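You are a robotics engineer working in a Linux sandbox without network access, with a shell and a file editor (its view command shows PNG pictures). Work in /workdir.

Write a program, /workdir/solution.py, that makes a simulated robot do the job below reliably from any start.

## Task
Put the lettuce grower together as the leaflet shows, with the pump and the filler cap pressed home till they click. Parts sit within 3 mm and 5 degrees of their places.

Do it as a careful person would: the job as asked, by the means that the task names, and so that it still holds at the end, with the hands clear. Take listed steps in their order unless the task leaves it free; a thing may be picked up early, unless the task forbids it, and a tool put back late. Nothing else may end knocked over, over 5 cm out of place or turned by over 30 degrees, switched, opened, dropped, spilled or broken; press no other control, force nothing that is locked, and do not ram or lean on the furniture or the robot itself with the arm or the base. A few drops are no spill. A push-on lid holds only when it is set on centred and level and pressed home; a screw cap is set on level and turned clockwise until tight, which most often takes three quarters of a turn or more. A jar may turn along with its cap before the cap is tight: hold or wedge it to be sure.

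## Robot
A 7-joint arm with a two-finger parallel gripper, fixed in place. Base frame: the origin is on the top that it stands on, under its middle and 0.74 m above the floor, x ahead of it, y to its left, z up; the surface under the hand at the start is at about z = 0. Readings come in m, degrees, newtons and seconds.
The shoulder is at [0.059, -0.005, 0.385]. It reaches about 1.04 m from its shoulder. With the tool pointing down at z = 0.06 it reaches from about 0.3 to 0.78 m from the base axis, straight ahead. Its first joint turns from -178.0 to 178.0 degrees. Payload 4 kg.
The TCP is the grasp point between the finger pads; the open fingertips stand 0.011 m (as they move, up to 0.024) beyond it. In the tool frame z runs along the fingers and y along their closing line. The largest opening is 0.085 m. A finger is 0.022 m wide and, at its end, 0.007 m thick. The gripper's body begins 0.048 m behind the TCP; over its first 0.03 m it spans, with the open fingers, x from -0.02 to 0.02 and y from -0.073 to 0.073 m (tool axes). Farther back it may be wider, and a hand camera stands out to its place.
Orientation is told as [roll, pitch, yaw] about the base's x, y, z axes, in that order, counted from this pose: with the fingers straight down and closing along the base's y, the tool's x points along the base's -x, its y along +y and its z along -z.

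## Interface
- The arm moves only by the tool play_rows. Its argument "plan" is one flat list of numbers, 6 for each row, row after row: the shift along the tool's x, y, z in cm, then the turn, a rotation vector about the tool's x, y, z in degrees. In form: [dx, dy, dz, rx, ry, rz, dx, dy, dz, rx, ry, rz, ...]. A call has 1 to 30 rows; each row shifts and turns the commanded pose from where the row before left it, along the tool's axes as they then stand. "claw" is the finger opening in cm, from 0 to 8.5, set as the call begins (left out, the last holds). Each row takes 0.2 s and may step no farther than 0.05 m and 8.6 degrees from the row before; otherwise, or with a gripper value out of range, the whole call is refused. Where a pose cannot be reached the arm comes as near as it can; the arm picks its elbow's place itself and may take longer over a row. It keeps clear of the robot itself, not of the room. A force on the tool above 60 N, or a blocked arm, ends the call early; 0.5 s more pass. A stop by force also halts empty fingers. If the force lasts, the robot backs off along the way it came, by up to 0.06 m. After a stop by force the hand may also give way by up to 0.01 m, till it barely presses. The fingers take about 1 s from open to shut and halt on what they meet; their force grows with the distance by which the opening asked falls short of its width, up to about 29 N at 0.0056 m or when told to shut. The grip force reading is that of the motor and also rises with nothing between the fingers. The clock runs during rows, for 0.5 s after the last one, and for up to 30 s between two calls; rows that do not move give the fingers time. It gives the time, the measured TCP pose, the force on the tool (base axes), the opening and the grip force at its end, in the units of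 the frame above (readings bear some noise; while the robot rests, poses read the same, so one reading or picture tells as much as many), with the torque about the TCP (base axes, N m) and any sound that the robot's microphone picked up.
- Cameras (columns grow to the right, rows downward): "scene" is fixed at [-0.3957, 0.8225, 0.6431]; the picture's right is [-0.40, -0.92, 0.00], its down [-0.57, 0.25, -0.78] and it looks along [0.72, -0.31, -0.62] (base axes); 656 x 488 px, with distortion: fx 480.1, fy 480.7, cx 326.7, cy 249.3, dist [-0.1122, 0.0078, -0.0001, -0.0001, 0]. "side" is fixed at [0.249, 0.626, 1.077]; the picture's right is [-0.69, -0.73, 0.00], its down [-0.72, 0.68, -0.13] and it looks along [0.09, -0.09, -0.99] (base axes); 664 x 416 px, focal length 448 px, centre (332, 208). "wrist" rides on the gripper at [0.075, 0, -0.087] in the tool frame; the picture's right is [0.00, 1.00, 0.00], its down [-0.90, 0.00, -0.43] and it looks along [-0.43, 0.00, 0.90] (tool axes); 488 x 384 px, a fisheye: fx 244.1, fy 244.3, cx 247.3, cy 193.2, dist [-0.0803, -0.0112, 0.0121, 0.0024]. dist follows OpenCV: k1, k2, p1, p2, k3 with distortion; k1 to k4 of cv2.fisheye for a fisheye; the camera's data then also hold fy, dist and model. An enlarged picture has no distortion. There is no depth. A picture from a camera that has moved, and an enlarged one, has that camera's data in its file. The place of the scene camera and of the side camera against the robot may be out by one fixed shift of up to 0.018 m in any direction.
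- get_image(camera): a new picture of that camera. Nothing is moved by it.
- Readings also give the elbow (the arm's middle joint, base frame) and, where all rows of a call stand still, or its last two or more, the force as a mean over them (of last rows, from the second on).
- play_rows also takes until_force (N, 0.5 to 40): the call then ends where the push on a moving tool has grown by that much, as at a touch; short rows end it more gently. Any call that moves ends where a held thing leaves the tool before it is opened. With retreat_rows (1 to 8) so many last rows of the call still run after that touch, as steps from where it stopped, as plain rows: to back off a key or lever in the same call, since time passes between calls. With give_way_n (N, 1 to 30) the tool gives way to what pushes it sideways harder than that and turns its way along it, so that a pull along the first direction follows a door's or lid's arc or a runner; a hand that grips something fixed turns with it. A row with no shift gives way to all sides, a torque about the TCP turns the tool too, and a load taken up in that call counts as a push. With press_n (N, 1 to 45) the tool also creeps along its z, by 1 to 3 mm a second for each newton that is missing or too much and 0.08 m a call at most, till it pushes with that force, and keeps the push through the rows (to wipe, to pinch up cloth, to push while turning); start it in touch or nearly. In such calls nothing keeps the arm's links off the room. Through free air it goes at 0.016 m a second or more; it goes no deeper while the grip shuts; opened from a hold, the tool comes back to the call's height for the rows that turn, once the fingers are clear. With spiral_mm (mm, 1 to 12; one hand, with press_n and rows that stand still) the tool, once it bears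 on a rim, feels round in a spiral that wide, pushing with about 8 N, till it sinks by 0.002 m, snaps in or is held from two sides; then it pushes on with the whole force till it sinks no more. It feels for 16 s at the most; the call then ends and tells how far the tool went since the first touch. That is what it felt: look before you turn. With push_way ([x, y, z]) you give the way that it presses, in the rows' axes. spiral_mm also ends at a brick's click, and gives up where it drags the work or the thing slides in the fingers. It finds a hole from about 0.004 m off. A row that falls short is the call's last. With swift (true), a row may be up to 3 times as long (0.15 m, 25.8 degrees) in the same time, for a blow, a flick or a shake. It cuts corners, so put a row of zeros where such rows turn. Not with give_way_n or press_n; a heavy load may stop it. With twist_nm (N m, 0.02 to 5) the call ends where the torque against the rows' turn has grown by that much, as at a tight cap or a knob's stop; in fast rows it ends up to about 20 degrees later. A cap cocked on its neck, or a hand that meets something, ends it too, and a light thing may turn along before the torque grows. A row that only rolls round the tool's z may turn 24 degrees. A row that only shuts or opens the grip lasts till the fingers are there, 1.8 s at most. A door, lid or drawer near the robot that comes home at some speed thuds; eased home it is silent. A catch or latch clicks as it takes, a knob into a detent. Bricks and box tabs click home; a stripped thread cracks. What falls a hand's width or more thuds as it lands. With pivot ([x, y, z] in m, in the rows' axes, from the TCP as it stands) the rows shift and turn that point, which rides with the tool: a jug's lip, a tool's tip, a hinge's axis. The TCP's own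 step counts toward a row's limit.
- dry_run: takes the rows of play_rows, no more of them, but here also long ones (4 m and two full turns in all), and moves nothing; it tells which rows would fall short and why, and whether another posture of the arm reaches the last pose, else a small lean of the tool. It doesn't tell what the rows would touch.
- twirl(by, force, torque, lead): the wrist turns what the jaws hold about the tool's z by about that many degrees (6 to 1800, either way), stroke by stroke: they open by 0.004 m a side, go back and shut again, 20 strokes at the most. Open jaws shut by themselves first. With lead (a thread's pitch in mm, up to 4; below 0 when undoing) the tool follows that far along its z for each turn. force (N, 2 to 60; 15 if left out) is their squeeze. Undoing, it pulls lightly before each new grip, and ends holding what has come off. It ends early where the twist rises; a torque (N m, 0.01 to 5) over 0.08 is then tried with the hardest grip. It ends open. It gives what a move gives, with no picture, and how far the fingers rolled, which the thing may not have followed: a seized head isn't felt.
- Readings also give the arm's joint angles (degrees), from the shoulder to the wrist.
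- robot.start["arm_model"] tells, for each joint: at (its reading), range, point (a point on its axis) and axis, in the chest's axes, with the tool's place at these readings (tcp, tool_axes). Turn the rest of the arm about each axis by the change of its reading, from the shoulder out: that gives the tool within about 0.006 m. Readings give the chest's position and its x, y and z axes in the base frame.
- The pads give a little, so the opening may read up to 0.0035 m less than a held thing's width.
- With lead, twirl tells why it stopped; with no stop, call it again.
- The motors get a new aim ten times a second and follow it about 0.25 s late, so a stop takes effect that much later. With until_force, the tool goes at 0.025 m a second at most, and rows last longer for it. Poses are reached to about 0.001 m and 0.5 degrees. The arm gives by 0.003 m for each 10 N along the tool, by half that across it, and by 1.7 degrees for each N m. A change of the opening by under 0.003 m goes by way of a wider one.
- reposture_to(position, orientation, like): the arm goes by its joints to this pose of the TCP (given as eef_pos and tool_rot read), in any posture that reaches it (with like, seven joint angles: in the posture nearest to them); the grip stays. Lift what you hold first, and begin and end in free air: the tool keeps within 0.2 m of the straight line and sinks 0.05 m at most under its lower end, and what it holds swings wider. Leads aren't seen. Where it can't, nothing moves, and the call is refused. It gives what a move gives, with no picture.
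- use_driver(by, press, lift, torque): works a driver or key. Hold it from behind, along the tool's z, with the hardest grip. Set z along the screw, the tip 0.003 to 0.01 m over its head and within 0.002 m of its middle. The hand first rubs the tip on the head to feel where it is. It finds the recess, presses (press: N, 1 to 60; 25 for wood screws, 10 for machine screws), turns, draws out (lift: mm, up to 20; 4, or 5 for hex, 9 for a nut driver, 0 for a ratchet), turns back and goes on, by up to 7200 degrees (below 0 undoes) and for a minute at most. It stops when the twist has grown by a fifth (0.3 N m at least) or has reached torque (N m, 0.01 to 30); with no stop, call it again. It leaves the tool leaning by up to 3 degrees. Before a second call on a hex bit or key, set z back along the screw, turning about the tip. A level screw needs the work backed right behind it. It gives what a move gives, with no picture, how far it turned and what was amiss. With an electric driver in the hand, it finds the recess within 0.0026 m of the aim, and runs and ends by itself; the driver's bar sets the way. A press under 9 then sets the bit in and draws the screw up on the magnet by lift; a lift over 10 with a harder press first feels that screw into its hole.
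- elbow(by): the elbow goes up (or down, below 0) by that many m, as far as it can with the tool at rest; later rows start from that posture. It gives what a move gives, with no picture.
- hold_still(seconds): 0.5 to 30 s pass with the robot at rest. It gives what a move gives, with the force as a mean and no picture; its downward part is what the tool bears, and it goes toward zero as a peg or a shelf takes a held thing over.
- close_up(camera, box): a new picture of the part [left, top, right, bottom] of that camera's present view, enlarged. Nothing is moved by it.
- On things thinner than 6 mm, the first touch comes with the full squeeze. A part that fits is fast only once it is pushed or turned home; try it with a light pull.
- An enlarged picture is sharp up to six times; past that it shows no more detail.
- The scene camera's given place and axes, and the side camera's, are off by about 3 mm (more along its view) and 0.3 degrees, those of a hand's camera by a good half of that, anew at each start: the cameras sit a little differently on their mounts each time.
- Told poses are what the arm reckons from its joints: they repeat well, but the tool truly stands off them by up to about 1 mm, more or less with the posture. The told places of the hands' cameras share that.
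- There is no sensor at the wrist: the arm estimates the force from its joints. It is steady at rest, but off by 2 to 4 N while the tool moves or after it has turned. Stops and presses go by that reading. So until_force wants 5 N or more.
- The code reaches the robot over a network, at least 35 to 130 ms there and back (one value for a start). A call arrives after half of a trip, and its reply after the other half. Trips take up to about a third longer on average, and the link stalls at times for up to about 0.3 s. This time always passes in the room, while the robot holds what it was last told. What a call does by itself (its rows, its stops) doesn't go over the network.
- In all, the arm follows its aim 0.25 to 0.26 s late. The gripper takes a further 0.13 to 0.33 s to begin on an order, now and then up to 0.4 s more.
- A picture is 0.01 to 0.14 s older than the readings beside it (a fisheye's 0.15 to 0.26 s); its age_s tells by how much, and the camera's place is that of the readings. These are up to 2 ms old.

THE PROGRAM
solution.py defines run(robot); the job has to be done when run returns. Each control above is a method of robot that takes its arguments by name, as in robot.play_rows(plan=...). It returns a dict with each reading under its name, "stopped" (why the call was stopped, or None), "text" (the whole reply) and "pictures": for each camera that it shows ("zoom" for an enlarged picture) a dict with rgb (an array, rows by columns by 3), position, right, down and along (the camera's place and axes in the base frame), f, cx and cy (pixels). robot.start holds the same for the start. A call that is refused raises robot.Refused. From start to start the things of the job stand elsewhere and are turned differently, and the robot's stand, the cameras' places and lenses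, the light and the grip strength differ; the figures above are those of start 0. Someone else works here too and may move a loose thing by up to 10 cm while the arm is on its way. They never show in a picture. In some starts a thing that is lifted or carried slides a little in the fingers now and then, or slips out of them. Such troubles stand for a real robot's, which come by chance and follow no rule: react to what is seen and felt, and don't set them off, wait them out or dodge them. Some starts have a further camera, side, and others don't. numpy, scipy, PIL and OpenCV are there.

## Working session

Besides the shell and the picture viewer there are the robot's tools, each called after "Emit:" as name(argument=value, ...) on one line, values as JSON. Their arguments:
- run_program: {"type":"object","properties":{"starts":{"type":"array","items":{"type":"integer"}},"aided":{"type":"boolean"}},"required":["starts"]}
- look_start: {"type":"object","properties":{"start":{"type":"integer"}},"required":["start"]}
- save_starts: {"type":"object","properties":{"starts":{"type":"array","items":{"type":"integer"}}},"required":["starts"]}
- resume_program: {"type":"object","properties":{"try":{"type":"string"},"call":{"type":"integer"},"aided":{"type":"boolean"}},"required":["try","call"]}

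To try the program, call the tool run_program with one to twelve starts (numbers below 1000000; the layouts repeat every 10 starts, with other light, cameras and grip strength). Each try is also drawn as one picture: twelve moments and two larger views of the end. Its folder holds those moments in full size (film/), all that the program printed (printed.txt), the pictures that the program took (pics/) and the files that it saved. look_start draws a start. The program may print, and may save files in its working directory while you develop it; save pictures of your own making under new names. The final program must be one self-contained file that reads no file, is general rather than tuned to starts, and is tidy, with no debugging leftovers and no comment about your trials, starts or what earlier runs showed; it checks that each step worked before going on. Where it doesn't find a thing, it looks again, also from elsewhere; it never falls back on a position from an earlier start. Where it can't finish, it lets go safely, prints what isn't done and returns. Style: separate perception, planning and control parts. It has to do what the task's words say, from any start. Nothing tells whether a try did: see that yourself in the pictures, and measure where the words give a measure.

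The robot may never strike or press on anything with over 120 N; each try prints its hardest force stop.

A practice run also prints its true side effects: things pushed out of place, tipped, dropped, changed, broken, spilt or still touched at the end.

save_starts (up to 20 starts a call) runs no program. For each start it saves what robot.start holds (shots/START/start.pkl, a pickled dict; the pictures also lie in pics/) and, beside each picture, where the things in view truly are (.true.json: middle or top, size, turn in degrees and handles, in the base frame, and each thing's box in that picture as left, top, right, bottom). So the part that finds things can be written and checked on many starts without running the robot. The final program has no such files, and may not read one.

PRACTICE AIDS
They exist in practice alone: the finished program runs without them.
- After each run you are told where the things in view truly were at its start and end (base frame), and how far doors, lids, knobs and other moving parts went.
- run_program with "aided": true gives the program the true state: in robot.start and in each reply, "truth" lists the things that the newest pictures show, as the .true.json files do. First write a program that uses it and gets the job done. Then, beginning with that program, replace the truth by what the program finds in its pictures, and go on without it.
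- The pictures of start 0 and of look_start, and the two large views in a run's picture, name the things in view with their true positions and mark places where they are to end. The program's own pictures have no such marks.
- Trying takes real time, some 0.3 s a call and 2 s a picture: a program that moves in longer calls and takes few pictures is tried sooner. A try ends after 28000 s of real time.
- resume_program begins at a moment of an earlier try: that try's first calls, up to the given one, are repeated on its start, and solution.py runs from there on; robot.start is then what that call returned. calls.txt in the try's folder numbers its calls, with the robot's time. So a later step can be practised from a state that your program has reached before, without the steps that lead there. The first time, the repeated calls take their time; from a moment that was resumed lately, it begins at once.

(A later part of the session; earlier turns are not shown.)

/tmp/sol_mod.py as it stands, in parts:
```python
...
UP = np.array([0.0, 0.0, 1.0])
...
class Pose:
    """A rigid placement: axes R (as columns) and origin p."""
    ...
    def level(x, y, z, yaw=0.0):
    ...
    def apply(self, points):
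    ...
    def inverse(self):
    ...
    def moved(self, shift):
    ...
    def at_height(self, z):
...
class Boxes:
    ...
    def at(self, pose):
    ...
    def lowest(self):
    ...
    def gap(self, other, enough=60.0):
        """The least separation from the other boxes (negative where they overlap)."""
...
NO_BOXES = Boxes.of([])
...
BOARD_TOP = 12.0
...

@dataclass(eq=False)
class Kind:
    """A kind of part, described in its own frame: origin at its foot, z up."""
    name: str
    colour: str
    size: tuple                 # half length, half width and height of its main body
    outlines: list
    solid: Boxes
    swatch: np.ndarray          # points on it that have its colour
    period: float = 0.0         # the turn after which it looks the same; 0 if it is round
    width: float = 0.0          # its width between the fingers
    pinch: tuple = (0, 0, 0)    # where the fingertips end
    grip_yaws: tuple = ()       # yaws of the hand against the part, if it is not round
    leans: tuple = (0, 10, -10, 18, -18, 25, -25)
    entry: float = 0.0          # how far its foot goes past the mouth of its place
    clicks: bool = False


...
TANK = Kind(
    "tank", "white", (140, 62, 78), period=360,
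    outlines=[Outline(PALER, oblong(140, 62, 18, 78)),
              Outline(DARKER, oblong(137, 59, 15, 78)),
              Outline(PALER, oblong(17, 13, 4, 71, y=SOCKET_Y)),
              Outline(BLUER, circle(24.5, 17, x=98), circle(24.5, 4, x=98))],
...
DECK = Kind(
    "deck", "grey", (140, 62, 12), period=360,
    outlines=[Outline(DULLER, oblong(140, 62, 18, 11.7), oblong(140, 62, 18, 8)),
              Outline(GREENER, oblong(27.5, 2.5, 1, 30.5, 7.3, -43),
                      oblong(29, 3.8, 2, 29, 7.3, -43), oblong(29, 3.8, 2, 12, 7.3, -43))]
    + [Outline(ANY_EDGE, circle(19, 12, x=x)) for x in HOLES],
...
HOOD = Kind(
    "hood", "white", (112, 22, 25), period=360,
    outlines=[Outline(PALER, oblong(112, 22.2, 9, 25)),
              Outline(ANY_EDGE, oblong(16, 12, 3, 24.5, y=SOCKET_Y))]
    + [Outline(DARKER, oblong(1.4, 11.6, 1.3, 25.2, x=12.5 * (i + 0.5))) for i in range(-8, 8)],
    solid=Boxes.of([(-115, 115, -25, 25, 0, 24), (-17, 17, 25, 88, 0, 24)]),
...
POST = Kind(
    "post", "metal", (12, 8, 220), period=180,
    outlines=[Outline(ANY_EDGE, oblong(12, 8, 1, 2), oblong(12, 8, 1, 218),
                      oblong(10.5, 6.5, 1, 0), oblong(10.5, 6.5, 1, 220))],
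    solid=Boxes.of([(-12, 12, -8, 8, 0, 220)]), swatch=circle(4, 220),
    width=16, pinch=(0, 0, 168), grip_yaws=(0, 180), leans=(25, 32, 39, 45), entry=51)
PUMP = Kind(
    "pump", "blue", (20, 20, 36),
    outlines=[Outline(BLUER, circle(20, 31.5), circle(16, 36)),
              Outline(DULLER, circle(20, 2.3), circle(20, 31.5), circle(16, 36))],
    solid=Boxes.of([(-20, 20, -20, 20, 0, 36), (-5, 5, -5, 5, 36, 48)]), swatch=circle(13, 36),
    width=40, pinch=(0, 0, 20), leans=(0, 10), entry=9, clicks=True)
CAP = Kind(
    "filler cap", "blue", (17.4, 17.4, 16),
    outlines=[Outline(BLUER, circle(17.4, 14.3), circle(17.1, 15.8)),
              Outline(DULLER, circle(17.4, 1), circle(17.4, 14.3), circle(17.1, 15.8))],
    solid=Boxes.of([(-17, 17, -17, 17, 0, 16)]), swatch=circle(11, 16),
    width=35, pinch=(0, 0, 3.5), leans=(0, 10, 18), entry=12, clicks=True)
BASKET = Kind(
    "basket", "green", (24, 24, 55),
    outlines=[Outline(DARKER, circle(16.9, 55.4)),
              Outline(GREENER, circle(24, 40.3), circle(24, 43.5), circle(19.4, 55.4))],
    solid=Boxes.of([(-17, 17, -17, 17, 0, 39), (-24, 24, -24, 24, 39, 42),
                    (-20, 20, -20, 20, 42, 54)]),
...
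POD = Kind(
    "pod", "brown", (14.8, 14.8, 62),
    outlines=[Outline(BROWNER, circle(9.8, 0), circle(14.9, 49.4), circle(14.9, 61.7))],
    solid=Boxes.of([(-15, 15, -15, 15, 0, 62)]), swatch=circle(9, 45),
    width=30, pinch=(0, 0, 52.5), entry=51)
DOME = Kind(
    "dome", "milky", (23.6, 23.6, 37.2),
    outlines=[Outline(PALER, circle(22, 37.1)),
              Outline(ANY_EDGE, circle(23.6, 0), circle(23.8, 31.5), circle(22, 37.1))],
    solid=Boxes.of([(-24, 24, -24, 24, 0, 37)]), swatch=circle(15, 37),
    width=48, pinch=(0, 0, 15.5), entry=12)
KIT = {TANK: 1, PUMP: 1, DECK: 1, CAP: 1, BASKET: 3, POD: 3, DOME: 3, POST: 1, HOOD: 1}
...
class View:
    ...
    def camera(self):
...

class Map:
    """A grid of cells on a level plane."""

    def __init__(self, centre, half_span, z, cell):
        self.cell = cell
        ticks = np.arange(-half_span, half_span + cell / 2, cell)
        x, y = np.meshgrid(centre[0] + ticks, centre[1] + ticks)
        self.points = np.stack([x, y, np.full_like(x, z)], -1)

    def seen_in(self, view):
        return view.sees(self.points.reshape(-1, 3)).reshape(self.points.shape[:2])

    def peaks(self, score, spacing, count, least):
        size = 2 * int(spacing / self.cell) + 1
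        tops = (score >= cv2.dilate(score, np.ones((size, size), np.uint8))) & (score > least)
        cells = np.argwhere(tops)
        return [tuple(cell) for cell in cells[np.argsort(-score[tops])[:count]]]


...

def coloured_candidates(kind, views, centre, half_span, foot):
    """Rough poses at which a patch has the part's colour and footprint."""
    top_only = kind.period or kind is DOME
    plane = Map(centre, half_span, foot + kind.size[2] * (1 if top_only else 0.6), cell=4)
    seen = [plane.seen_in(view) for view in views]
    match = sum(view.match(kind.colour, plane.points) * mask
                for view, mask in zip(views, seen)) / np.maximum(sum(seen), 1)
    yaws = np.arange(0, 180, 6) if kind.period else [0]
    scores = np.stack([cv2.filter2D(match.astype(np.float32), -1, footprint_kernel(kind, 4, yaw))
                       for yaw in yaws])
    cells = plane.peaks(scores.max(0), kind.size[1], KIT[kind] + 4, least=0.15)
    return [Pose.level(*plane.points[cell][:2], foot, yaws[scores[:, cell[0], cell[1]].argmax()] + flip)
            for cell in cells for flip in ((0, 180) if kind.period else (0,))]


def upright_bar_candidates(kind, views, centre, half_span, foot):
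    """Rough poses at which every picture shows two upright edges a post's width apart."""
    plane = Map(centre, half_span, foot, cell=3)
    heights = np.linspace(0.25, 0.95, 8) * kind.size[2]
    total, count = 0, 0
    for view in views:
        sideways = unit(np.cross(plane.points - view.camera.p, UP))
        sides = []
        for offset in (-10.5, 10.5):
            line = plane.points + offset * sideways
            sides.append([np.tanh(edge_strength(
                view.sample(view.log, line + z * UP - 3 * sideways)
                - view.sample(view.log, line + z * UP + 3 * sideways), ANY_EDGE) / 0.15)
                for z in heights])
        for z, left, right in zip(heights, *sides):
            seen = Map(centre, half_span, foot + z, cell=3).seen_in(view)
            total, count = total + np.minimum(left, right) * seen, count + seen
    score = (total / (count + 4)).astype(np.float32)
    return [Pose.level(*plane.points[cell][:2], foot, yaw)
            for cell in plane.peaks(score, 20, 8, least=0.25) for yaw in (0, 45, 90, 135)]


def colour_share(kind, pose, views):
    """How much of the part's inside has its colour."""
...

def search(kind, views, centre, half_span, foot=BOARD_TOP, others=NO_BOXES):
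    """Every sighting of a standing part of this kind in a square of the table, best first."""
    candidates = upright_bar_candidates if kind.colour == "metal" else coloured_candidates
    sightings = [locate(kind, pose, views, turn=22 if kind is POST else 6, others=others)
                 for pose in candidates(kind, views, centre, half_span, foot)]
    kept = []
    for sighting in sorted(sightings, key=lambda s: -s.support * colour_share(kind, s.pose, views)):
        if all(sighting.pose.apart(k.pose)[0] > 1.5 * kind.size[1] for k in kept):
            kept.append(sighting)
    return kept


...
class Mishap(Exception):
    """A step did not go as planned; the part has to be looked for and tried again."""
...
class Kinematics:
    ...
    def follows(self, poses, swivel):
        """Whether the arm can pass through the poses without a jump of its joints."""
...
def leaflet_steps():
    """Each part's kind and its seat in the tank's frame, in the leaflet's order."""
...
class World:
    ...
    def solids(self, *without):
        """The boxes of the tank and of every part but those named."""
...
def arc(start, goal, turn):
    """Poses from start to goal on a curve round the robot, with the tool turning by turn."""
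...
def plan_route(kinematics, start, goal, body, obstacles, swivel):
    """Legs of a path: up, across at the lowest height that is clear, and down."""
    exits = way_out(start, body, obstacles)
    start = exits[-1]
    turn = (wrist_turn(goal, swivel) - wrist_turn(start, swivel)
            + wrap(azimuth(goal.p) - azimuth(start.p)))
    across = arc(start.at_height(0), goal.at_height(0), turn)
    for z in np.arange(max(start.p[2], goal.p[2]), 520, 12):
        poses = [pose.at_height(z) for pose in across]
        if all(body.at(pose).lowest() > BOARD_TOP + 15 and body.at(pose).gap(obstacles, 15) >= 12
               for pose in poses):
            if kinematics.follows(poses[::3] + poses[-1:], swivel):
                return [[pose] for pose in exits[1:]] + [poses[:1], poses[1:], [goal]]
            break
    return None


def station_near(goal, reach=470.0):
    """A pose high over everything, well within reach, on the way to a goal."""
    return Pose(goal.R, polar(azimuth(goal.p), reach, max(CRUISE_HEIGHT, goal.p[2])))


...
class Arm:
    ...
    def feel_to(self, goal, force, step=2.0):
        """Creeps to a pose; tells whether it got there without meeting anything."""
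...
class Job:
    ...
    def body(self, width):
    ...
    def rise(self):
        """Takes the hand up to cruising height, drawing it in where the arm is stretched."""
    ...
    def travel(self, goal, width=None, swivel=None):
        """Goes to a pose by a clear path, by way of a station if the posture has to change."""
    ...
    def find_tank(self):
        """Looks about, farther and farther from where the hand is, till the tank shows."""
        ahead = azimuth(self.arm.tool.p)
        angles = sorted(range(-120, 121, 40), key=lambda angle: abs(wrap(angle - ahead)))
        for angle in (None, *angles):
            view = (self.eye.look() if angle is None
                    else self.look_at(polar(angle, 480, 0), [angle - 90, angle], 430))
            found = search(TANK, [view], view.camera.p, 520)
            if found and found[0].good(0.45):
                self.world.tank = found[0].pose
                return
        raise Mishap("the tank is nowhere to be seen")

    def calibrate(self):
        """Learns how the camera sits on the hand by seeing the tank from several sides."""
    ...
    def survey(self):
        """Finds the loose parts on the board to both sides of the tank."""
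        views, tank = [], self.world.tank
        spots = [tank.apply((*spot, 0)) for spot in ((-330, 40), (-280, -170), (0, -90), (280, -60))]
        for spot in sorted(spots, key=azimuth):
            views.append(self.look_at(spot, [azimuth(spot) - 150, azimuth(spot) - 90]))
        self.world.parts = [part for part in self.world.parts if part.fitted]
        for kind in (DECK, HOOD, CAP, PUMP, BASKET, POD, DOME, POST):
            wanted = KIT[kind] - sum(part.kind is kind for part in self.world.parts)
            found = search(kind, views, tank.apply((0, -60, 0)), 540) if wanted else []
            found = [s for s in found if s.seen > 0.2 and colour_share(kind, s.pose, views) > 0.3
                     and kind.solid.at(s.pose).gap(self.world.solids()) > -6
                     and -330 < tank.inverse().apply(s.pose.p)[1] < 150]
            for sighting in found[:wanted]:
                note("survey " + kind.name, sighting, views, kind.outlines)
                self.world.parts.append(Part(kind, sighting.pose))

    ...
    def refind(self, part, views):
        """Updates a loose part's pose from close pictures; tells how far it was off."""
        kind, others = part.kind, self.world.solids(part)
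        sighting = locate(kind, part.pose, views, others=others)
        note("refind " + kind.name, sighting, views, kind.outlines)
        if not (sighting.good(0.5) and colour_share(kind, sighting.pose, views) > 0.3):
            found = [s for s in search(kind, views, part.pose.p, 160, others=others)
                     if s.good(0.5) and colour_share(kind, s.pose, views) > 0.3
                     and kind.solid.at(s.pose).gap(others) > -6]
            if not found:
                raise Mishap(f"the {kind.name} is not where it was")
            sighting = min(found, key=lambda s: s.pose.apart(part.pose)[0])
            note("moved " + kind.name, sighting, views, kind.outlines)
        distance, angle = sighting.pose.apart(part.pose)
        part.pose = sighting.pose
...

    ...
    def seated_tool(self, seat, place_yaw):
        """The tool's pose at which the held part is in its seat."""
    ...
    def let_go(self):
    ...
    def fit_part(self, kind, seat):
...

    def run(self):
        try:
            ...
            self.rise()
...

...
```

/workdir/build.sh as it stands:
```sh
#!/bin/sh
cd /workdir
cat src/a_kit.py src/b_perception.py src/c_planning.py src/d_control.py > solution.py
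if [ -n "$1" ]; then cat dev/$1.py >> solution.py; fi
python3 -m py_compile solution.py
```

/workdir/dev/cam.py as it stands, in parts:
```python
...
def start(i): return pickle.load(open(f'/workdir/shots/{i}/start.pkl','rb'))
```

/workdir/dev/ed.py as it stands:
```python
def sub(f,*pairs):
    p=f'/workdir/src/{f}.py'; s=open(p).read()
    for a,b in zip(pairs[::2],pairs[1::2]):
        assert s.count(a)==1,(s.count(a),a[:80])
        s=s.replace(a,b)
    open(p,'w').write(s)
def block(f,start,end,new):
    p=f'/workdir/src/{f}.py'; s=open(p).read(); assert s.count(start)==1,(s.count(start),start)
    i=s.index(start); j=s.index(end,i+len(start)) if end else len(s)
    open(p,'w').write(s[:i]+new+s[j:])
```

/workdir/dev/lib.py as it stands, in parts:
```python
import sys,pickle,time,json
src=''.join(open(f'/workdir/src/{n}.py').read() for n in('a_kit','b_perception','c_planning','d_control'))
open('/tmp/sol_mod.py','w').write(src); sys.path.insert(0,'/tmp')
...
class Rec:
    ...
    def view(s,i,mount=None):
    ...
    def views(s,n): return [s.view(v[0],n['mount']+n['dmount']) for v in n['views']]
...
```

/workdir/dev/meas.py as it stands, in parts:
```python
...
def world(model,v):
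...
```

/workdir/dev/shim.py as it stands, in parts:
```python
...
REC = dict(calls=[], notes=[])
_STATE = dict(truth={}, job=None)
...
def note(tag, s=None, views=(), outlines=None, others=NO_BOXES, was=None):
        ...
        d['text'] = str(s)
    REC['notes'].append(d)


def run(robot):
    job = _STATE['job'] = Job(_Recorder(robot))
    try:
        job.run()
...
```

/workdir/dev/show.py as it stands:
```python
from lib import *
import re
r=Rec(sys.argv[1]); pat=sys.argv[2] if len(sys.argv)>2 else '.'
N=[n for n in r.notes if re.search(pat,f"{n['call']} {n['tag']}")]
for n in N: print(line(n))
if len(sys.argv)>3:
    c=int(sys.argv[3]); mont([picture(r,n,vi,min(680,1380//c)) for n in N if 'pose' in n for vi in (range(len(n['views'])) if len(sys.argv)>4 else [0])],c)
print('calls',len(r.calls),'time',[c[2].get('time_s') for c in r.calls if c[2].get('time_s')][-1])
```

View /workdir/v.png

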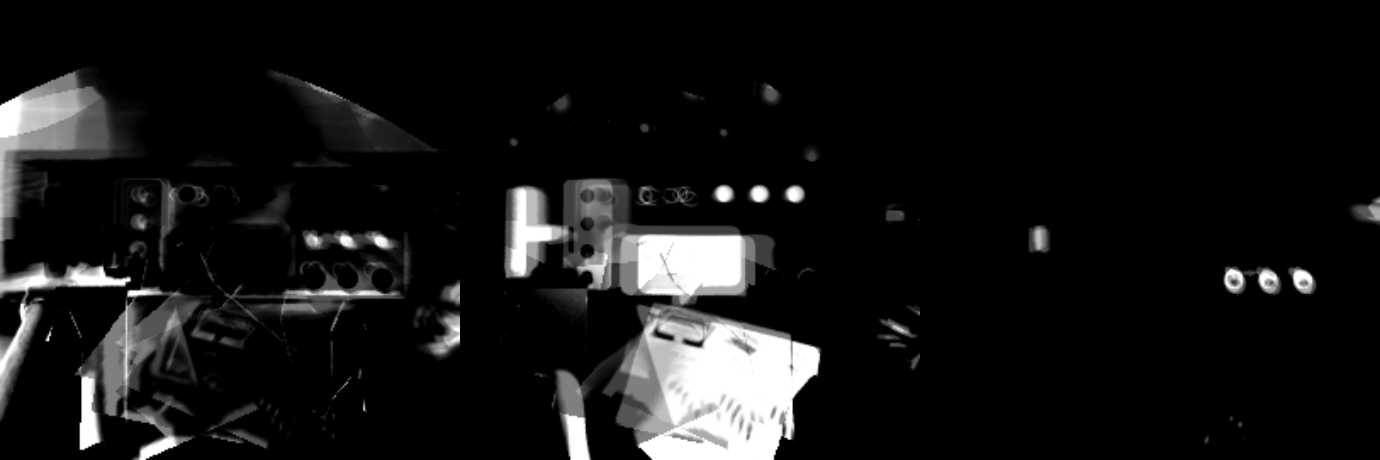

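```bash
cd /workdir/dev; cat > e.py <<'E'
from ed import *
sub('b_perception',
'''class Map:
    """A grid of cells on a level plane."""

    def __init__(self, centre, half_span, z, cell):
        self.cell = cell
        ticks = np.arange(-half_span, half_span + cell / 2, cell)
        x, y = np.meshgrid(centre[0] + ticks, centre[1] + ticks)
        self.points = np.stack([x, y, np.full_like(x, z)], -1)
''','''@dataclass
class Area:
    """A rectangle of the table to search in."""
    frame: Pose
    half_x: float
    half_y: float


class Map:
    """A grid of cells over an area, on a level plane."""

    def __init__(self, area, z, cell):
        self.cell = cell
        x, y = np.meshgrid(*[np.arange(-half, half + cell / 2, cell)
                             for half in (area.half_x, area.half_y)])
        self.points = area.frame.at_height(z).apply(np.stack([x, y, 0 * x], -1))
''',
'def coloured_candidates(kind, views, centre, half_span, foot):','def coloured_candidates(kind, views, area, foot):',
'plane = Map(centre, half_span, foot + kind.size[2] * (1 if top_only else 0.6), cell=4)','plane = Map(area, foot + kind.size[2] * (1 if top_only else 0.6), cell=4)',
'''KIT[kind] + 4, least=0.15)
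    return [Pose.level(*plane.points[cell][:2], foot, yaws[scores[:, cell[0], cell[1]].argmax()] + flip)
''','''3 * KIT[kind] + 3, least=0.15)
    turns = area.frame.yaw + np.array(yaws)[scores.argmax(0)]
    return [Pose.level(*plane.points[cell][:2], foot, turns[cell] + flip)
''',
'def upright_bar_candidates(kind, views, centre, half_span, foot):','def upright_bar_candidates(kind, views, area, foot):',
'plane = Map(centre, half_span, foot, cell=3)','plane = Map(area, foot, cell=3)',
'Map(centre, half_span, foot + z, cell=3)','Map(area, foot + z, cell=3)',
'def search(kind, views, centre, half_span, foot=BOARD_TOP, others=NO_BOXES):','def search(kind, views, area, foot=BOARD_TOP, others=NO_BOXES):',
'in a square of the table, best first','in an area, best first',
'candidates(kind, views, centre, half_span, foot)]','candidates(kind, views, area, foot)]')
block('c_planning','    across = arc(start.at_height(0), goal.at_height(0), turn)','def station_near','''    for z in np.arange(goal.p[2], 520, 12):
        poses = arc(start.at_height(max(z, start.p[2])), goal.at_height(z), turn)
        if all(body.at(pose).lowest() > BOARD_TOP + 15 and body.at(pose).gap(obstacles, 15) >= 12
               for pose in poses):
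            if kinematics.follows(poses[::3] + poses[-1:], swivel):
                return [[pose] for pose in exits[1:]] + [poses[:1], poses[1:], [goal]]
            break
    return None


''')
sub('d_control','search(TANK, [view], view.camera.p, 520)','search(TANK, [view], Area(Pose(p=view.camera.p), 520, 520))',
'search(kind, views, tank.apply((0, -60, 0)), 540) if wanted else []','search(kind, views, Area(tank @ Pose(p=(0, -90, 0)), 560, 230)) if wanted else []',
'''self.world.solids()) > -6
                     and -330 < tank.inverse().apply(s.pose.p)[1] < 150]''','''self.world.solids()) > -6]''',
'search(kind, views, part.pose.p, 160, others=others)','search(kind, views, Area(Pose(p=part.pose.p), 160, 160), others=others)')
block('d_control','    def run(self):','def run(robot)','''    def recover(self):
        """Sets down what is held, gets clear and looks the board over again."""
        if self.held and abs(self.arm.width - self.held.kind.width) <= 6:
            part = self.held
            goal = self.seated_tool(part.pose, (part.pose @ self.in_hand.inverse()).yaw)
            self.travel(goal.moved(50 * UP))
            self.arm.feel_to(goal.moved(-10 * UP), force=7)
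            self.let_go()
        self.held = None
        self.rise()
        self.survey()

    def do_step(self, kind, seat):
        for _ in range(3):
            try:
                return self.fit_part(kind, seat)
            except Mishap as mishap:
                note("mishap", str(mishap))
                self.recover()
        raise Mishap(f"the {kind.name} could not be fitted")

    def run(self):
        try:
            self.find_tank()
            self.survey()
            self.calibrate()
            for kind, seat in leaflet_steps():
                self.do_step(kind, seat)
            self.rise()
        except Mishap as mishap:
            print("Not done:", mishap)
            note("mishap", str(mishap))


''')
E
python3 e.py
python3 - <<'E'
s=open('/workdir/dev/shim.py').read()
s=s.replace("    REC['notes'].append(d)\n","    REC['notes'].append(d)\n    if tag == 'mishap':\n        print(len(REC['calls']), d['text'])\n        _STATE['job'].arm.robot.get_image(camera='scene')\n        _STATE['job'].arm.robot.get_image(camera='wrist')\n")
open('/workdir/dev/shim.py','w').write(s)
E
cat > t2.py <<'E'
from lib import *
for run in('015_start1','015_start0'):
  r=Rec(run)
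  n=[n for n in r.notes if n['tag'].startswith('survey')][0]
  V=r.views(n)
  tank=Pose(*[n for n in r.notes if n['tag']=='calibrate'][0]['pose'])
  for kind in (DECK,HOOD,CAP,PUMP,POD,DOME,BASKET,POST):
    t=time.time(); f=search(kind,V,Area(tank @ Pose(p=(0, -90, 0)), 560, 230))
    print(kind.name,round(time.time()-t,1),[f'{s.pose.p[:2].round()} s{s.support:.2f} c{colour_share(kind,s.pose,V):.2f}' for s in f[:KIT[kind]+2]])
E
python3 t2.py; python3 plan_test.py; cd ..; ./build.sh shim
```

```text
deck 1.3 ['[138. 298.] s0.65 c0.91', '[ -3. 126.] s0.32 c0.50', '[131. 129.] s0.19 c0.43']
hood 1.7 ['[-41. 306.] s0.47 c0.94', '[372. 276.] s0.31 c1.00', '[387. 178.] s0.29 c0.89']
filler cap 0.4 ['[347. 398.] s0.78 c0.96', '[261. 399.] s0.32 c0.93', '[-43. 117.] s0.28 c0.17']
pump 0.4 ['[267. 398.] s0.70 c0.75', '[345. 402.] s0.21 c0.35', '[-41. 135.] s0.20 c0.18']
pod 0.6 ['[726. 292.] s0.82 c0.95', '[646. 292.] s0.67 c0.95', '[566. 293.] s0.74 c0.84', '[ 68. 211.] s0.38 c0.97', '[-98. 130.] s0.53 c0.70']
dome 1.2 ['[537. 404.] s0.54 c0.89', '[453. 404.] s0.52 c0.88', '[621. 402.] s0.43 c0.86', '[-42. 243.] s0.39 c0.83', '[277. 186.] s0.27 c0.92']
basket 0.6 ['[730. 203.] s0.71 c0.88', '[570. 204.] s0.61 c0.86', '[649. 204.] s0.58 c0.85', '[905. 366.] s0.18 c0.48', '[110. 305.] s0.15 c0.21']
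post 6.2 ['[737. 401.] s0.59 c1.00', '[-47. 227.] s0.41 c1.00', '[226. 191.] s0.37 c1.00']
deck 1.1 ['[ 87. 447.] s0.83 c0.98', '[ 87. 269.] s0.33 c0.63']
hood 1.8 ['[-95. 451.] s0.68 c1.00', '[325. 424.] s0.20 c0.93', '[128. 424.] s0.29 c0.58']
filler cap 0.4 ['[295. 548.] s0.94 c1.00', '[215. 547.] s0.42 c0.91']
pump 0.4 ['[215. 547.] s0.95 c0.92', '[300. 551.] s0.23 c0.46']
pod 0.7 ['[675. 444.] s0.84 c0.93', '[515. 443.] s0.88 c0.84', '[595. 443.] s0.81 c0.83', '[-220.  661.] s0.25 c1.00', '[-226.  633.] s0.33 c0.64']
dome 1.2 ['[485. 553.] s0.63 c0.98', '[401. 554.] s0.58 c0.97', '[568. 553.] s0.59 c0.92', '[-87. 366.] s0.36 c0.89', '[-83. 448.] s0.34 c0.95']
basket 0.5 ['[681. 353.] s0.85 c0.97', '[600. 353.] s0.76 c0.98', '[520. 353.] s0.75 c0.97', '[854. 511.] s0.18 c0.61', '[ 58. 447.] s0.21 c0.30']
post 6.5 ['[695. 553.] s0.70 c1.00', '[800. 549.] s0.60 c1.00', '[867. 551.] s0.59 c1.00']
pump       yaw   -0->  -0 lean   0 sw -20 gaps 8 1 z 202 (147, 3) [79. 44. 88.] [108.  27.  80.] 0.1
deck       yaw   90->  -0 lean   0 sw -40 gaps 8 8 z 133 (143, 3) [107.  39. 125.] [90. 51. 86.] 0.1
filler cap yaw   -0->  -0 lean   0 sw -40 gaps 8 7 z 163 (148, 3) [71. 55. 84.] [107.  42.  69.] 0.2
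basket     yaw   -0->  -0 lean   0 sw -40 gaps 8 8 z 177 (174, 3) [ 75.  55. 113.] [102.  44.  79.] 0.5
basket     yaw   -0->  -0 lean   0 sw -40 gaps 8 7 z 177 (174, 3) [ 56.  64. 125.] [94. 49. 90.] 0.4
basket     yaw   -0->  -0 lean  10 sw -40 gaps 8 7 z 177 (175, 3) [ 50.  61. 125.] [92. 50. 83.] 0.4
pod        yaw   -0->  -0 lean   0 sw -40 gaps 8 3 z 173 (201, 3) [ 60.  63. 113.] [102.  45.  81.] 0.4
pod        yaw   -0->  -0 lean   0 sw -40 gaps 8 3 z 190 (201, 3) [ 37.  74. 127.] [94. 50. 92.] 0.4
pod        yaw   -0->  -0 lean  18 sw -40 gaps 8 2 z 190 (202, 3) [ 44.  61. 115.] [98. 51. 70.] 0.4
dome       yaw   -0->  -0 lean   0 sw -40 gaps 8 4 z 180 (173, 3) [ 55.  63. 100.] [102.  45.  81.] 0.4
dome       yaw  -15-> -15 lean   0 sw -40 gaps 8 5 z 185 (173, 3) [36. 72. 99.] [94. 50. 77.] 0.4
dome       yaw   15->   0 lean  10 sw -40 gaps 8 8 z 185 (174, 3) [ 31.  67. 131.] [92. 50. 85.] 0.4
post       yaw   -0->  -0 lean  45 sw -40 gaps 8 8 z 270 (333, 3) [44. 64. 90.] [127.  71.  21.] 0.1
hood       yaw   -0-> -90 lean   0 sw -40 gaps 8 8 z 275 (294, 3) [101.  41.  26.] [97. 58. 12.] 0.1
pump       yaw   -0->  -0 lean   0 sw -20 gaps 8 1 z 202 (147, 3) [106.  28.  86.] [128.  16.  66.] 0.1
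deck       yaw   90->  -0 lean   0 sw -40 gaps 8 8 z 133 (143, 5) [135.  33.  94.] [109.  41.  93.] 0.1
filler cap yaw   -0->  -0 lean   0 sw -40 gaps 8 7 z 163 (160, 3) [96. 43. 80.] [127.  31.  71.] 0.2
basket     yaw   -0->  -0 lean   0 sw -40 gaps 8 8 z 177 (174, 3) [ 83.  52. 125.] [119.  35.  86.] 0.5
basket     yaw   -0->  -0 lean   0 sw -40 gaps 8 7 z 177 (174, 3) [ 63.  61. 137.] [109.  41. 100.] 0.4
basket     yaw   -0->  -0 lean  10 sw -40 gaps 8 7 z 177 (175, 3) [ 56.  57. 136.] [107.  40.  90.] 0.4
pod        yaw   -0->  -0 lean   0 sw -40 gaps 8 3 z 173 (201, 3) [ 74.  56. 121.] [119.  36.  90.] 0.4
pod        yaw   -0->  -0 lean   0 sw -40 gaps 8 3 z 190 (201, 3) [ 53.  67. 133.] [109.  41. 102.] 0.4
pod        yaw   -0->  -0 lean  10 sw -40 gaps 8 3 z 190 (201, 3) [ 46.  63. 134.] [107.  41.  93.] 0.4
dome       yaw   -0->  -0 lean   0 sw -40 gaps 8 4 z 180 (173, 3) [ 80.  51. 100.] [119.  36.  90.] 0.4
dome       yaw  -15-> -15 lean   0 sw -40 gaps 8 5 z 185 (173, 3) [63. 59. 99.] [109.  41.  87.] 0.4
dome       yaw   -0->  -0 lean   0 sw -40 gaps 8 8 z 185 (173, 3) [ 39.  70. 129.] [ 97.  48. 113.] 0.4
post       yaw   -0->  -0 lean  25 sw -40 gaps 8 8 z 274 (337, 3) [ 45.  63. 120.] [138.  34.  59.] 0.1
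hood       yaw   -0-> -90 lean   0 sw -60 gaps 8 8 z 279 (294, 5) [131.  56. -10.] [110.  57.  19.] 0.1
```

Emit:
run_program(starts=[20,21,22,23], aided=true)

```text
start 20: the program ran to its end; ended at 421 s after 277 calls; force stops 0; side effects: lg post is still touched; picture: runs/016_start20/film.png
truly, at the start (base frame, m): grow deck middle [0.088, 0.448, 0.027], turned -90.0 degrees; net basket middle [0.522, 0.353, 0.04], turned -180.0 degrees; seed pod middle [0.517, 0.443, 0.043], turned -180.0 degrees; clear dome middle [0.402, 0.553, 0.031], turned -180.0 degrees; net basket middle [0.602, 0.353, 0.04], turned -180.0 degrees; seed pod middle [0.597, 0.443, 0.043], turned -180.0 degrees; clear dome middle [0.487, 0.553, 0.031], turned -180.0 degrees; net basket middle [0.682, 0.353, 0.04], turned -180.0 degrees; seed pod middle [0.677, 0.443, 0.043], turned -180.0 degrees; clear dome middle [0.572, 0.553, 0.031], turned -180.0 degrees; lamp post middle [0.687, 0.553, 0.122], turned -180.0 degrees; lamp hood middle [-0.061, 0.453, 0.024], turned -90.0 degrees; water pump middle [0.217, 0.548, 0.036], turned -180.0 degrees; filler cap middle [0.297, 0.548, 0.02], turned -180.0 degrees; grower tank middle [0.322, 0.395, 0.051], turned -180.0 degrees; grower leaflet middle [0.372, 0.114, 0.133], turned -169.0 degrees
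truly, at the end (base frame, m): grow deck middle [0.317, 0.398, 0.097], turned 179.0 degrees; net basket middle [0.275, 0.4, 0.082], turned 179.0 degrees; seed pod middle [0.276, 0.4, 0.089], turned 180.0 degrees; clear dome middle [0.276, 0.4, 0.116], turned 179.0 degrees; net basket middle [0.345, 0.399, 0.082], turned 179.0 degrees; seed pod middle [0.344, 0.399, 0.089], turned 179.0 degrees; clear dome middle [0.346, 0.399, 0.116], turned 179.0 degrees; net basket middle [0.415, 0.397, 0.082], turned 178.0 degrees; seed pod middle [0.414, 0.396, 0.089], turned 179.0 degrees; clear dome middle [0.416, 0.397, 0.116], turned 165.0 degrees; lamp post middle [0.682, 0.54, 0.124], turned -180.0 degrees; lamp hood middle [-0.065, 0.451, 0.024], turned -91.0 degrees; water pump middle [0.219, 0.4, 0.044], turned 179.0 degrees; filler cap middle [0.212, 0.4, 0.102], turned 179.0 degrees; green napkin middle [0.983, 0.501, 0.02], its own corners [[0.968, 0.479, 0.001], [0.863, 0.517, 0.001], [0.943, 0.454, 0.011], [1.127, 0.518, 0.001]], 18% lying open; grower tank middle [0.317, 0.385, 0.051], turned 179.0 degrees
271 the arm stopped short: stopped in row 7: the arm was blocked; the commanded pose is now the measured one
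Not done: the arm stopped short: stopped in row 6: the arm was blocked; the commanded pose is now the measured one
274 the arm stopped short: stopped in row 6: the arm was blocked; the commanded pose is now the measured one

start 21: the program ran to its end; ended at 146 s after 86 calls; force stops 0; side effects: none; picture: runs/016_start21/film.png
truly, at the start (base frame, m): grow deck middle [0.138, 0.298, 0.027], turned -90.0 degrees; net basket middle [0.572, 0.203, 0.04], turned -180.0 degrees; seed pod middle [0.567, 0.293, 0.043], turned -180.0 degrees; clear dome middle [0.452, 0.403, 0.031], turned -180.0 degrees; net basket middle [0.652, 0.203, 0.04], turned -180.0 degrees; seed pod middle [0.647, 0.293, 0.043], turned -180.0 degrees; clear dome middle [0.537, 0.403, 0.031], turned -180.0 degrees; net basket middle [0.732, 0.203, 0.04], turned -180.0 degrees; seed pod middle [0.727, 0.293, 0.043], turned -180.0 degrees; clear dome middle [0.622, 0.403, 0.031], turned -180.0 degrees; lamp post middle [0.737, 0.403, 0.122], turned -180.0 degrees; lamp hood middle [-0.012, 0.303, 0.024], turned -90.0 degrees; water pump middle [0.267, 0.398, 0.036], turned -180.0 degrees; filler cap middle [0.347, 0.398, 0.02], turned -180.0 degrees; grower tank middle [0.372, 0.245, 0.051], turned -180.0 degrees; grower board middle [0.362, 0.303, 0.019], turned -180.0 degrees
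truly, at the end (base frame, m): grow deck middle [0.138, 0.298, 0.027], turned -90.0 degrees; net basket middle [0.572, 0.203, 0.04], turned -180.0 degrees; seed pod middle [0.567, 0.293, 0.043], turned -180.0 degrees; clear dome middle [0.452, 0.403, 0.031], turned -180.0 degrees; net basket middle [0.652, 0.203, 0.04], turned -180.0 degrees; seed pod middle [0.647, 0.293, 0.043], turned -180.0 degrees; clear dome middle [0.537, 0.403, 0.031], turned -180.0 degrees; net basket middle [0.732, 0.203, 0.04], turned -180.0 degrees; seed pod middle [0.727, 0.293, 0.043], turned -180.0 degrees; clear dome middle [0.622, 0.403, 0.031], turned -180.0 degrees; lamp post middle [0.737, 0.403, 0.122], turned -180.0 degrees; lamp hood middle [-0.012, 0.303, 0.024], turned -90.0 degrees; water pump middle [0.274, 0.258, 0.044], turned -180.0 degrees; filler cap middle [0.347, 0.398, 0.02], turned -180.0 degrees
40 there is no clear path
55 there is no clear path
69 there is no clear path
Not done: the deck could not be fitted
83 the deck could not be fitted

start 22: the program ran to its end; ended at 532 s after 330 calls; force stops 0; side effects: lg post is still touched; picture: runs/016_start22/film.png
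truly, at the start (base frame, m): grow deck middle [0.088, 0.448, 0.027], turned -90.0 degrees; net basket middle [0.522, 0.353, 0.04], turned -180.0 degrees; seed pod middle [0.517, 0.443, 0.043], turned -180.0 degrees; clear dome middle [0.402, 0.553, 0.031], turned -180.0 degrees; net basket middle [0.602, 0.353, 0.04], turned -180.0 degrees; seed pod middle [0.597, 0.443, 0.043], turned -180.0 degrees; clear dome middle [0.487, 0.553, 0.031], turned -180.0 degrees; net basket middle [0.682, 0.353, 0.04], turned -180.0 degrees; seed pod middle [0.677, 0.443, 0.043], turned -180.0 degrees; clear dome middle [0.572, 0.553, 0.031], turned -180.0 degrees; lamp post middle [0.687, 0.553, 0.122], turned -180.0 degrees; lamp hood middle [-0.061, 0.453, 0.024], turned -90.0 degrees; water pump middle [0.217, 0.548, 0.036], turned -180.0 degrees; filler cap middle [0.297, 0.548, 0.02], turned -180.0 degrees
truly, at the end (base frame, m): grow deck middle [0.319, 0.398, 0.097], turned 179.0 degrees; net basket middle [0.277, 0.4, 0.082], turned 179.0 degrees; seed pod middle [0.276, 0.4, 0.089], turned 179.0 degrees; clear dome middle [0.277, 0.401, 0.116], turned 179.0 degrees; net basket middle [0.346, 0.398, 0.082], turned 178.0 degrees; seed pod middle [0.345, 0.398, 0.089], turned 178.0 degrees; clear dome middle [0.347, 0.397, 0.116], turned 178.0 degrees; net basket middle [0.416, 0.396, 0.082], turned 180.0 degrees; seed pod middle [0.415, 0.397, 0.089], turned 179.0 degrees; clear dome middle [0.416, 0.396, 0.116], turned 164.0 degrees; lamp post middle [0.682, 0.54, 0.123], turned -179.0 degrees; lamp hood middle [-0.065, 0.451, 0.024], turned -91.0 degrees; water pump middle [0.22, 0.401, 0.044], turned 178.0 degrees; filler cap middle [0.214, 0.401, 0.102], turned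 178.0 degrees; green napkin middle [0.983, 0.501, 0.02], its own corners [[0.968, 0.479, 0.001], [0.863, 0.517, 0.001], [0.943, 0.454, 0.011], [1.127, 0.518, 0.001]], 18% lying open; grower tank middle [0.318, 0.385, 0.051], turned 179.0 degrees
142 the basket is not where it was
165 the basket is not where it was
324 the arm stopped short: stopped in row 7: the arm was blocked; the commanded pose is now the measured one
Not done: the arm stopped short: stopped in row 6: the arm was blocked; the commanded pose is now the measured one
327 the arm stopped short: stopped in row 6: the arm was blocked; the commanded pose is now the measured one

start 23: the program ran to its end; ended at 151 s after 85 calls; force stops 0; side effects: none; picture: runs/016_start23/film.png
truly, at the start (base frame, m): grow deck middle [0.138, 0.298, 0.027], turned -90.0 degrees; net basket middle [0.572, 0.203, 0.04], turned -180.0 degrees; seed pod middle [0.567, 0.293, 0.043], turned -180.0 degrees; clear dome middle [0.452, 0.403, 0.031], turned -180.0 degrees; net basket middle [0.652, 0.203, 0.04], turned -180.0 degrees; seed pod middle [0.647, 0.293, 0.043], turned -180.0 degrees; clear dome middle [0.537, 0.403, 0.031], turned -180.0 degrees; net basket middle [0.732, 0.203, 0.04], turned -180.0 degrees; seed pod middle [0.727, 0.293, 0.043], turned -180.0 degrees; clear dome middle [0.622, 0.403, 0.031], turned -180.0 degrees; lamp post middle [0.737, 0.403, 0.122], turned -180.0 degrees; lamp hood middle [-0.012, 0.303, 0.024], turned -90.0 degrees; water pump middle [0.267, 0.398, 0.036], turned -180.0 degrees; filler cap middle [0.347, 0.398, 0.02], turned -180.0 degrees; grower tank middle [0.372, 0.245, 0.051], turned -180.0 degrees; grower board middle [0.362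, 0.303, 0.019], turned -180.0 degrees
truly, at the end (base frame, m): grow deck middle [0.138, 0.298, 0.027], turned -90.0 degrees; net basket middle [0.572, 0.203, 0.04], turned -180.0 degrees; seed pod middle [0.567, 0.293, 0.043], turned -180.0 degrees; clear dome middle [0.452, 0.403, 0.031], turned -180.0 degrees; net basket middle [0.652, 0.203, 0.04], turned -180.0 degrees; seed pod middle [0.647, 0.293, 0.043], turned -180.0 degrees; clear dome middle [0.537, 0.403, 0.031], turned -180.0 degrees; net basket middle [0.732, 0.203, 0.04], turned -180.0 degrees; seed pod middle [0.727, 0.293, 0.043], turned -180.0 degrees; clear dome middle [0.622, 0.403, 0.031], turned -180.0 degrees; lamp post middle [0.737, 0.403, 0.122], turned -180.0 degrees; lamp hood middle [-0.012, 0.303, 0.024], turned -90.0 degrees; water pump middle [0.274, 0.258, 0.044], turned -180.0 degrees; filler cap middle [0.347, 0.398, 0.02], turned -180.0 degrees
39 there is no clear path
54 there is no clear path
68 there is no clear path
Not done: the deck could not be fitted
82 the deck could not be fitted
```

```bash
cd /workdir/dev; python3 show.py 016_start20 '^2[5-9]\d'; python3 - <<'E'
from lib import *
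r=Rec('016_start20')
for i in range(256,len(r.calls)):
    n,kw,rep=r.calls[i]
    if n=='play_rows':
        p=np.array(kw['plan']).reshape(-1,6)
        print(i,len(p),p.sum(0),{k:v for k,v in kw.items() if k!='plan'},rep['eef_pos'],rep['tool_rot'],rep['contact_force'],rep['width'],rep['stopped'])
    else: print(i,n)
print(np.array(r.calls[270][1]['plan']).reshape(-1,6))
E
```

```text
 250 rough dome        s0.68 f0.51 v0.87 err [-1.5 -0.3  0.4] y0.0 tilt 4.4/0 d [ 1.   0.4 -0.1]
 251 firm dome         s0.76 f0.81 v0.92 err [-1.2 -0.1  0.6] y0.0 tilt 0.3/0 d [0.  0.5 0. ]
 251 held dome         s0.72 f0.51 v0.93 err [-1.3 -0.1  0.5] y0.0 tilt 4.6/0 d [ 1.2  0.5 -0.1]
 251 base deck         s0.97 f0.82 v0.32 err [-0.3 -0.3 -0. ] y-0.0 tilt 0.2/0
 255 insert: proud 0.1 F [0.7, -1.4, 0.3] click False
 258 verify dome       s0.80 f0.61 v1.00 err [-0.9 -0.1  0.3] y0.0 tilt 1.1/0 d [0.7 0.2 0.3]
 263 refind post       s0.78 f0.78 v0.93 err [-0.4  0.9 -0. ] y2.6 tilt 0.0/0
 269 between post      s0.73 f0.80 v1.00 err [-0.4  0.9 -0. ] y2.6 tilt 0.0/0
 271 event: play_rows heard=None stopped=stopped in row 7: the arm was blocked; the commanded pose is now the measured one w=0.0164 at=[0.6664, 0.5421, 0.2021]
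 271 mishap: the arm stopped short: stopped in row 7: the arm was blocked; the commanded pose is now the measured one
 274 event: play_rows heard=None stopped=stopped in row 6: the arm was blocked; the commanded pose is now the measured one w=0.0164 at=[0.6659, 0.5426, 0.2025]
 274 mishap: the arm stopped short: stopped in row 6: the arm was blocked; the commanded pose is now the measured one
calls 276 time 420.7
256 4 [-1.1 -0.  -5.9  0.   0.   0. ] {} [0.418, 0.4083, 0.1947] [-0.4, -10.3, 0.0] [1.8, 0.3, -0.2] 0.056 None
257 get_image
258 17 [-24.3  15.    3.7   0.5 -34.7   1.8] {'claw': 4.0} [0.6808, 0.5533, 0.2733] [0.3, -44.9, -2.1] [-2.7, -3.1, -1.7] 0.0399 None
259 get_image
260 4 [ 0.  -8.5  0.   0.   0.   0. ] {} [0.6779, 0.4684, 0.2726] [0.4, -44.9, -2.1] [-1.0, -1.9, -2.4] 0.0399 None
261 get_image
262 4 [0.  8.5 0.  0.  0.  0. ] {} [0.6807, 0.5543, 0.2725] [0.4, -44.9, -2.1] [-1.4, -3.6, -0.4] 0.0399 None
263 3 [ 0.5 -0.1 -0.6 -2.9 -0.1 -3.3] {} [0.6725, 0.5527, 0.2736] [-0.1, -45.3, 2.5] [0.9, 0.0, -1.4] 0.0399 None
264 3 [ 0.   0.1  0.  -0.2  0.3 -0.1] {} [0.6727, 0.5535, 0.2729] [-0.3, -44.6, 2.6] [-2.4, -1.4, -1.4] 0.0399 None
265 3 [-0.  -0.  -0.  -0.3 -0.4 -0. ] {} [0.6726, 0.5534, 0.273] [0.3, -44.8, 2.7] [-0.9, -3.0, -1.8] 0.0399 None
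266 16 [5.3 0.  5.3 0.  0.  0. ] {'until_force': 9} [0.6727, 0.5536, 0.199] [0.0, -45.3, 2.9] [3.0, -1.8, 2.0] 0.0399 None
267 1 [0. 0. 0. 0. 0. 0.] {} [0.6727, 0.5535, 0.1989] [0.0, -45.3, 2.9] [3.3, -0.4, 2.0] 0.0399 None
268 get_image
269 1 [0. 0. 0. 0. 0. 0.] {'claw': 0.0} [0.6727, 0.5532, 0.199] [0.0, -45.3, 2.7] [1.4, -2.0, 1.7] 0.0161 None
270 28 [ 19.9 -21.  -32.4   1.8  -0.3   1.8] {} [0.6664, 0.5421, 0.2021] [-3.3, -39.9, 4.3] [3.1, 0.6, -2.4] 0.0164 stopped in row 7: the arm was blocked; the commanded pose is now the measured one
271 get_image
272 get_image
273 6 [-3.6  0.9 -3.2 -2.2 -5.4  1.3] {} [0.6659, 0.5426, 0.2025] [-3.6, -42.4, 3.8] [0.7, -1.5, -3.3] 0.0164 stopped in row 6: the arm was blocked; the commanded pose is now the measured one
274 get_image
275 get_image
[[-1.9 -0.  -1.9  0.   0.   0. ]
 [-1.9 -0.  -1.9  0.   0.   0. ]
 [-1.9 -0.  -1.9  0.   0.   0. ]
 [-1.9 -0.  -1.9  0.   0.   0. ]
 [-1.9 -0.  -1.9  0.   0.   0. ]
 [ 0.   0.   0.   0.   0.   0. ]
 [ 1.7 -0.8 -1.7  0.1 -0.   0.1]
 [ 1.7 -0.9 -1.7  0.1 -0.   0.1]
 [ 1.7 -0.9 -1.7  0.1 -0.   0.1]
 [ 1.7 -1.  -1.7  0.1 -0.   0.1]
 [ 1.6 -1.  -1.6  0.1 -0.   0.1]
 [ 1.6 -1.1 -1.6  0.1 -0.   0.1]
 [ 1.6 -1.1 -1.6  0.1 -0.   0.1]
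 [ 1.6 -1.2 -1.6  0.1 -0.   0.1]
 [ 1.5 -1.2 -1.5  0.1 -0.   0.1]
 [ 1.5 -1.3 -1.5  0.1 -0.   0.1]
 [ 1.5 -1.3 -1.5  0.1 -0.   0.1]
 [ 1.5 -1.4 -1.5  0.1 -0.   0.1]
 [ 1.4 -1.4 -1.4  0.1 -0.   0.1]
 [ 1.4 -1.5 -1.4  0.1 -0.   0.1]
 [ 1.4 -1.5 -1.4  0.1 -0.   0.1]
 [ 1.3 -1.6 -1.3  0.1 -0.   0.1]
 [ 1.3 -1.6 -1.3  0.1 -0.   0.1]
 [ 0.   0.   0.   0.   0.   0. ]
 [ 1.7 -0.   1.7  0.   0.   0. ]
 [ 1.7 -0.   1.7  0.   0.   0. ]
 [ 0.   0.   0.   0.   0.   0. ]
 [ 0.   0.   0.   0.   0.   0. ]]
```

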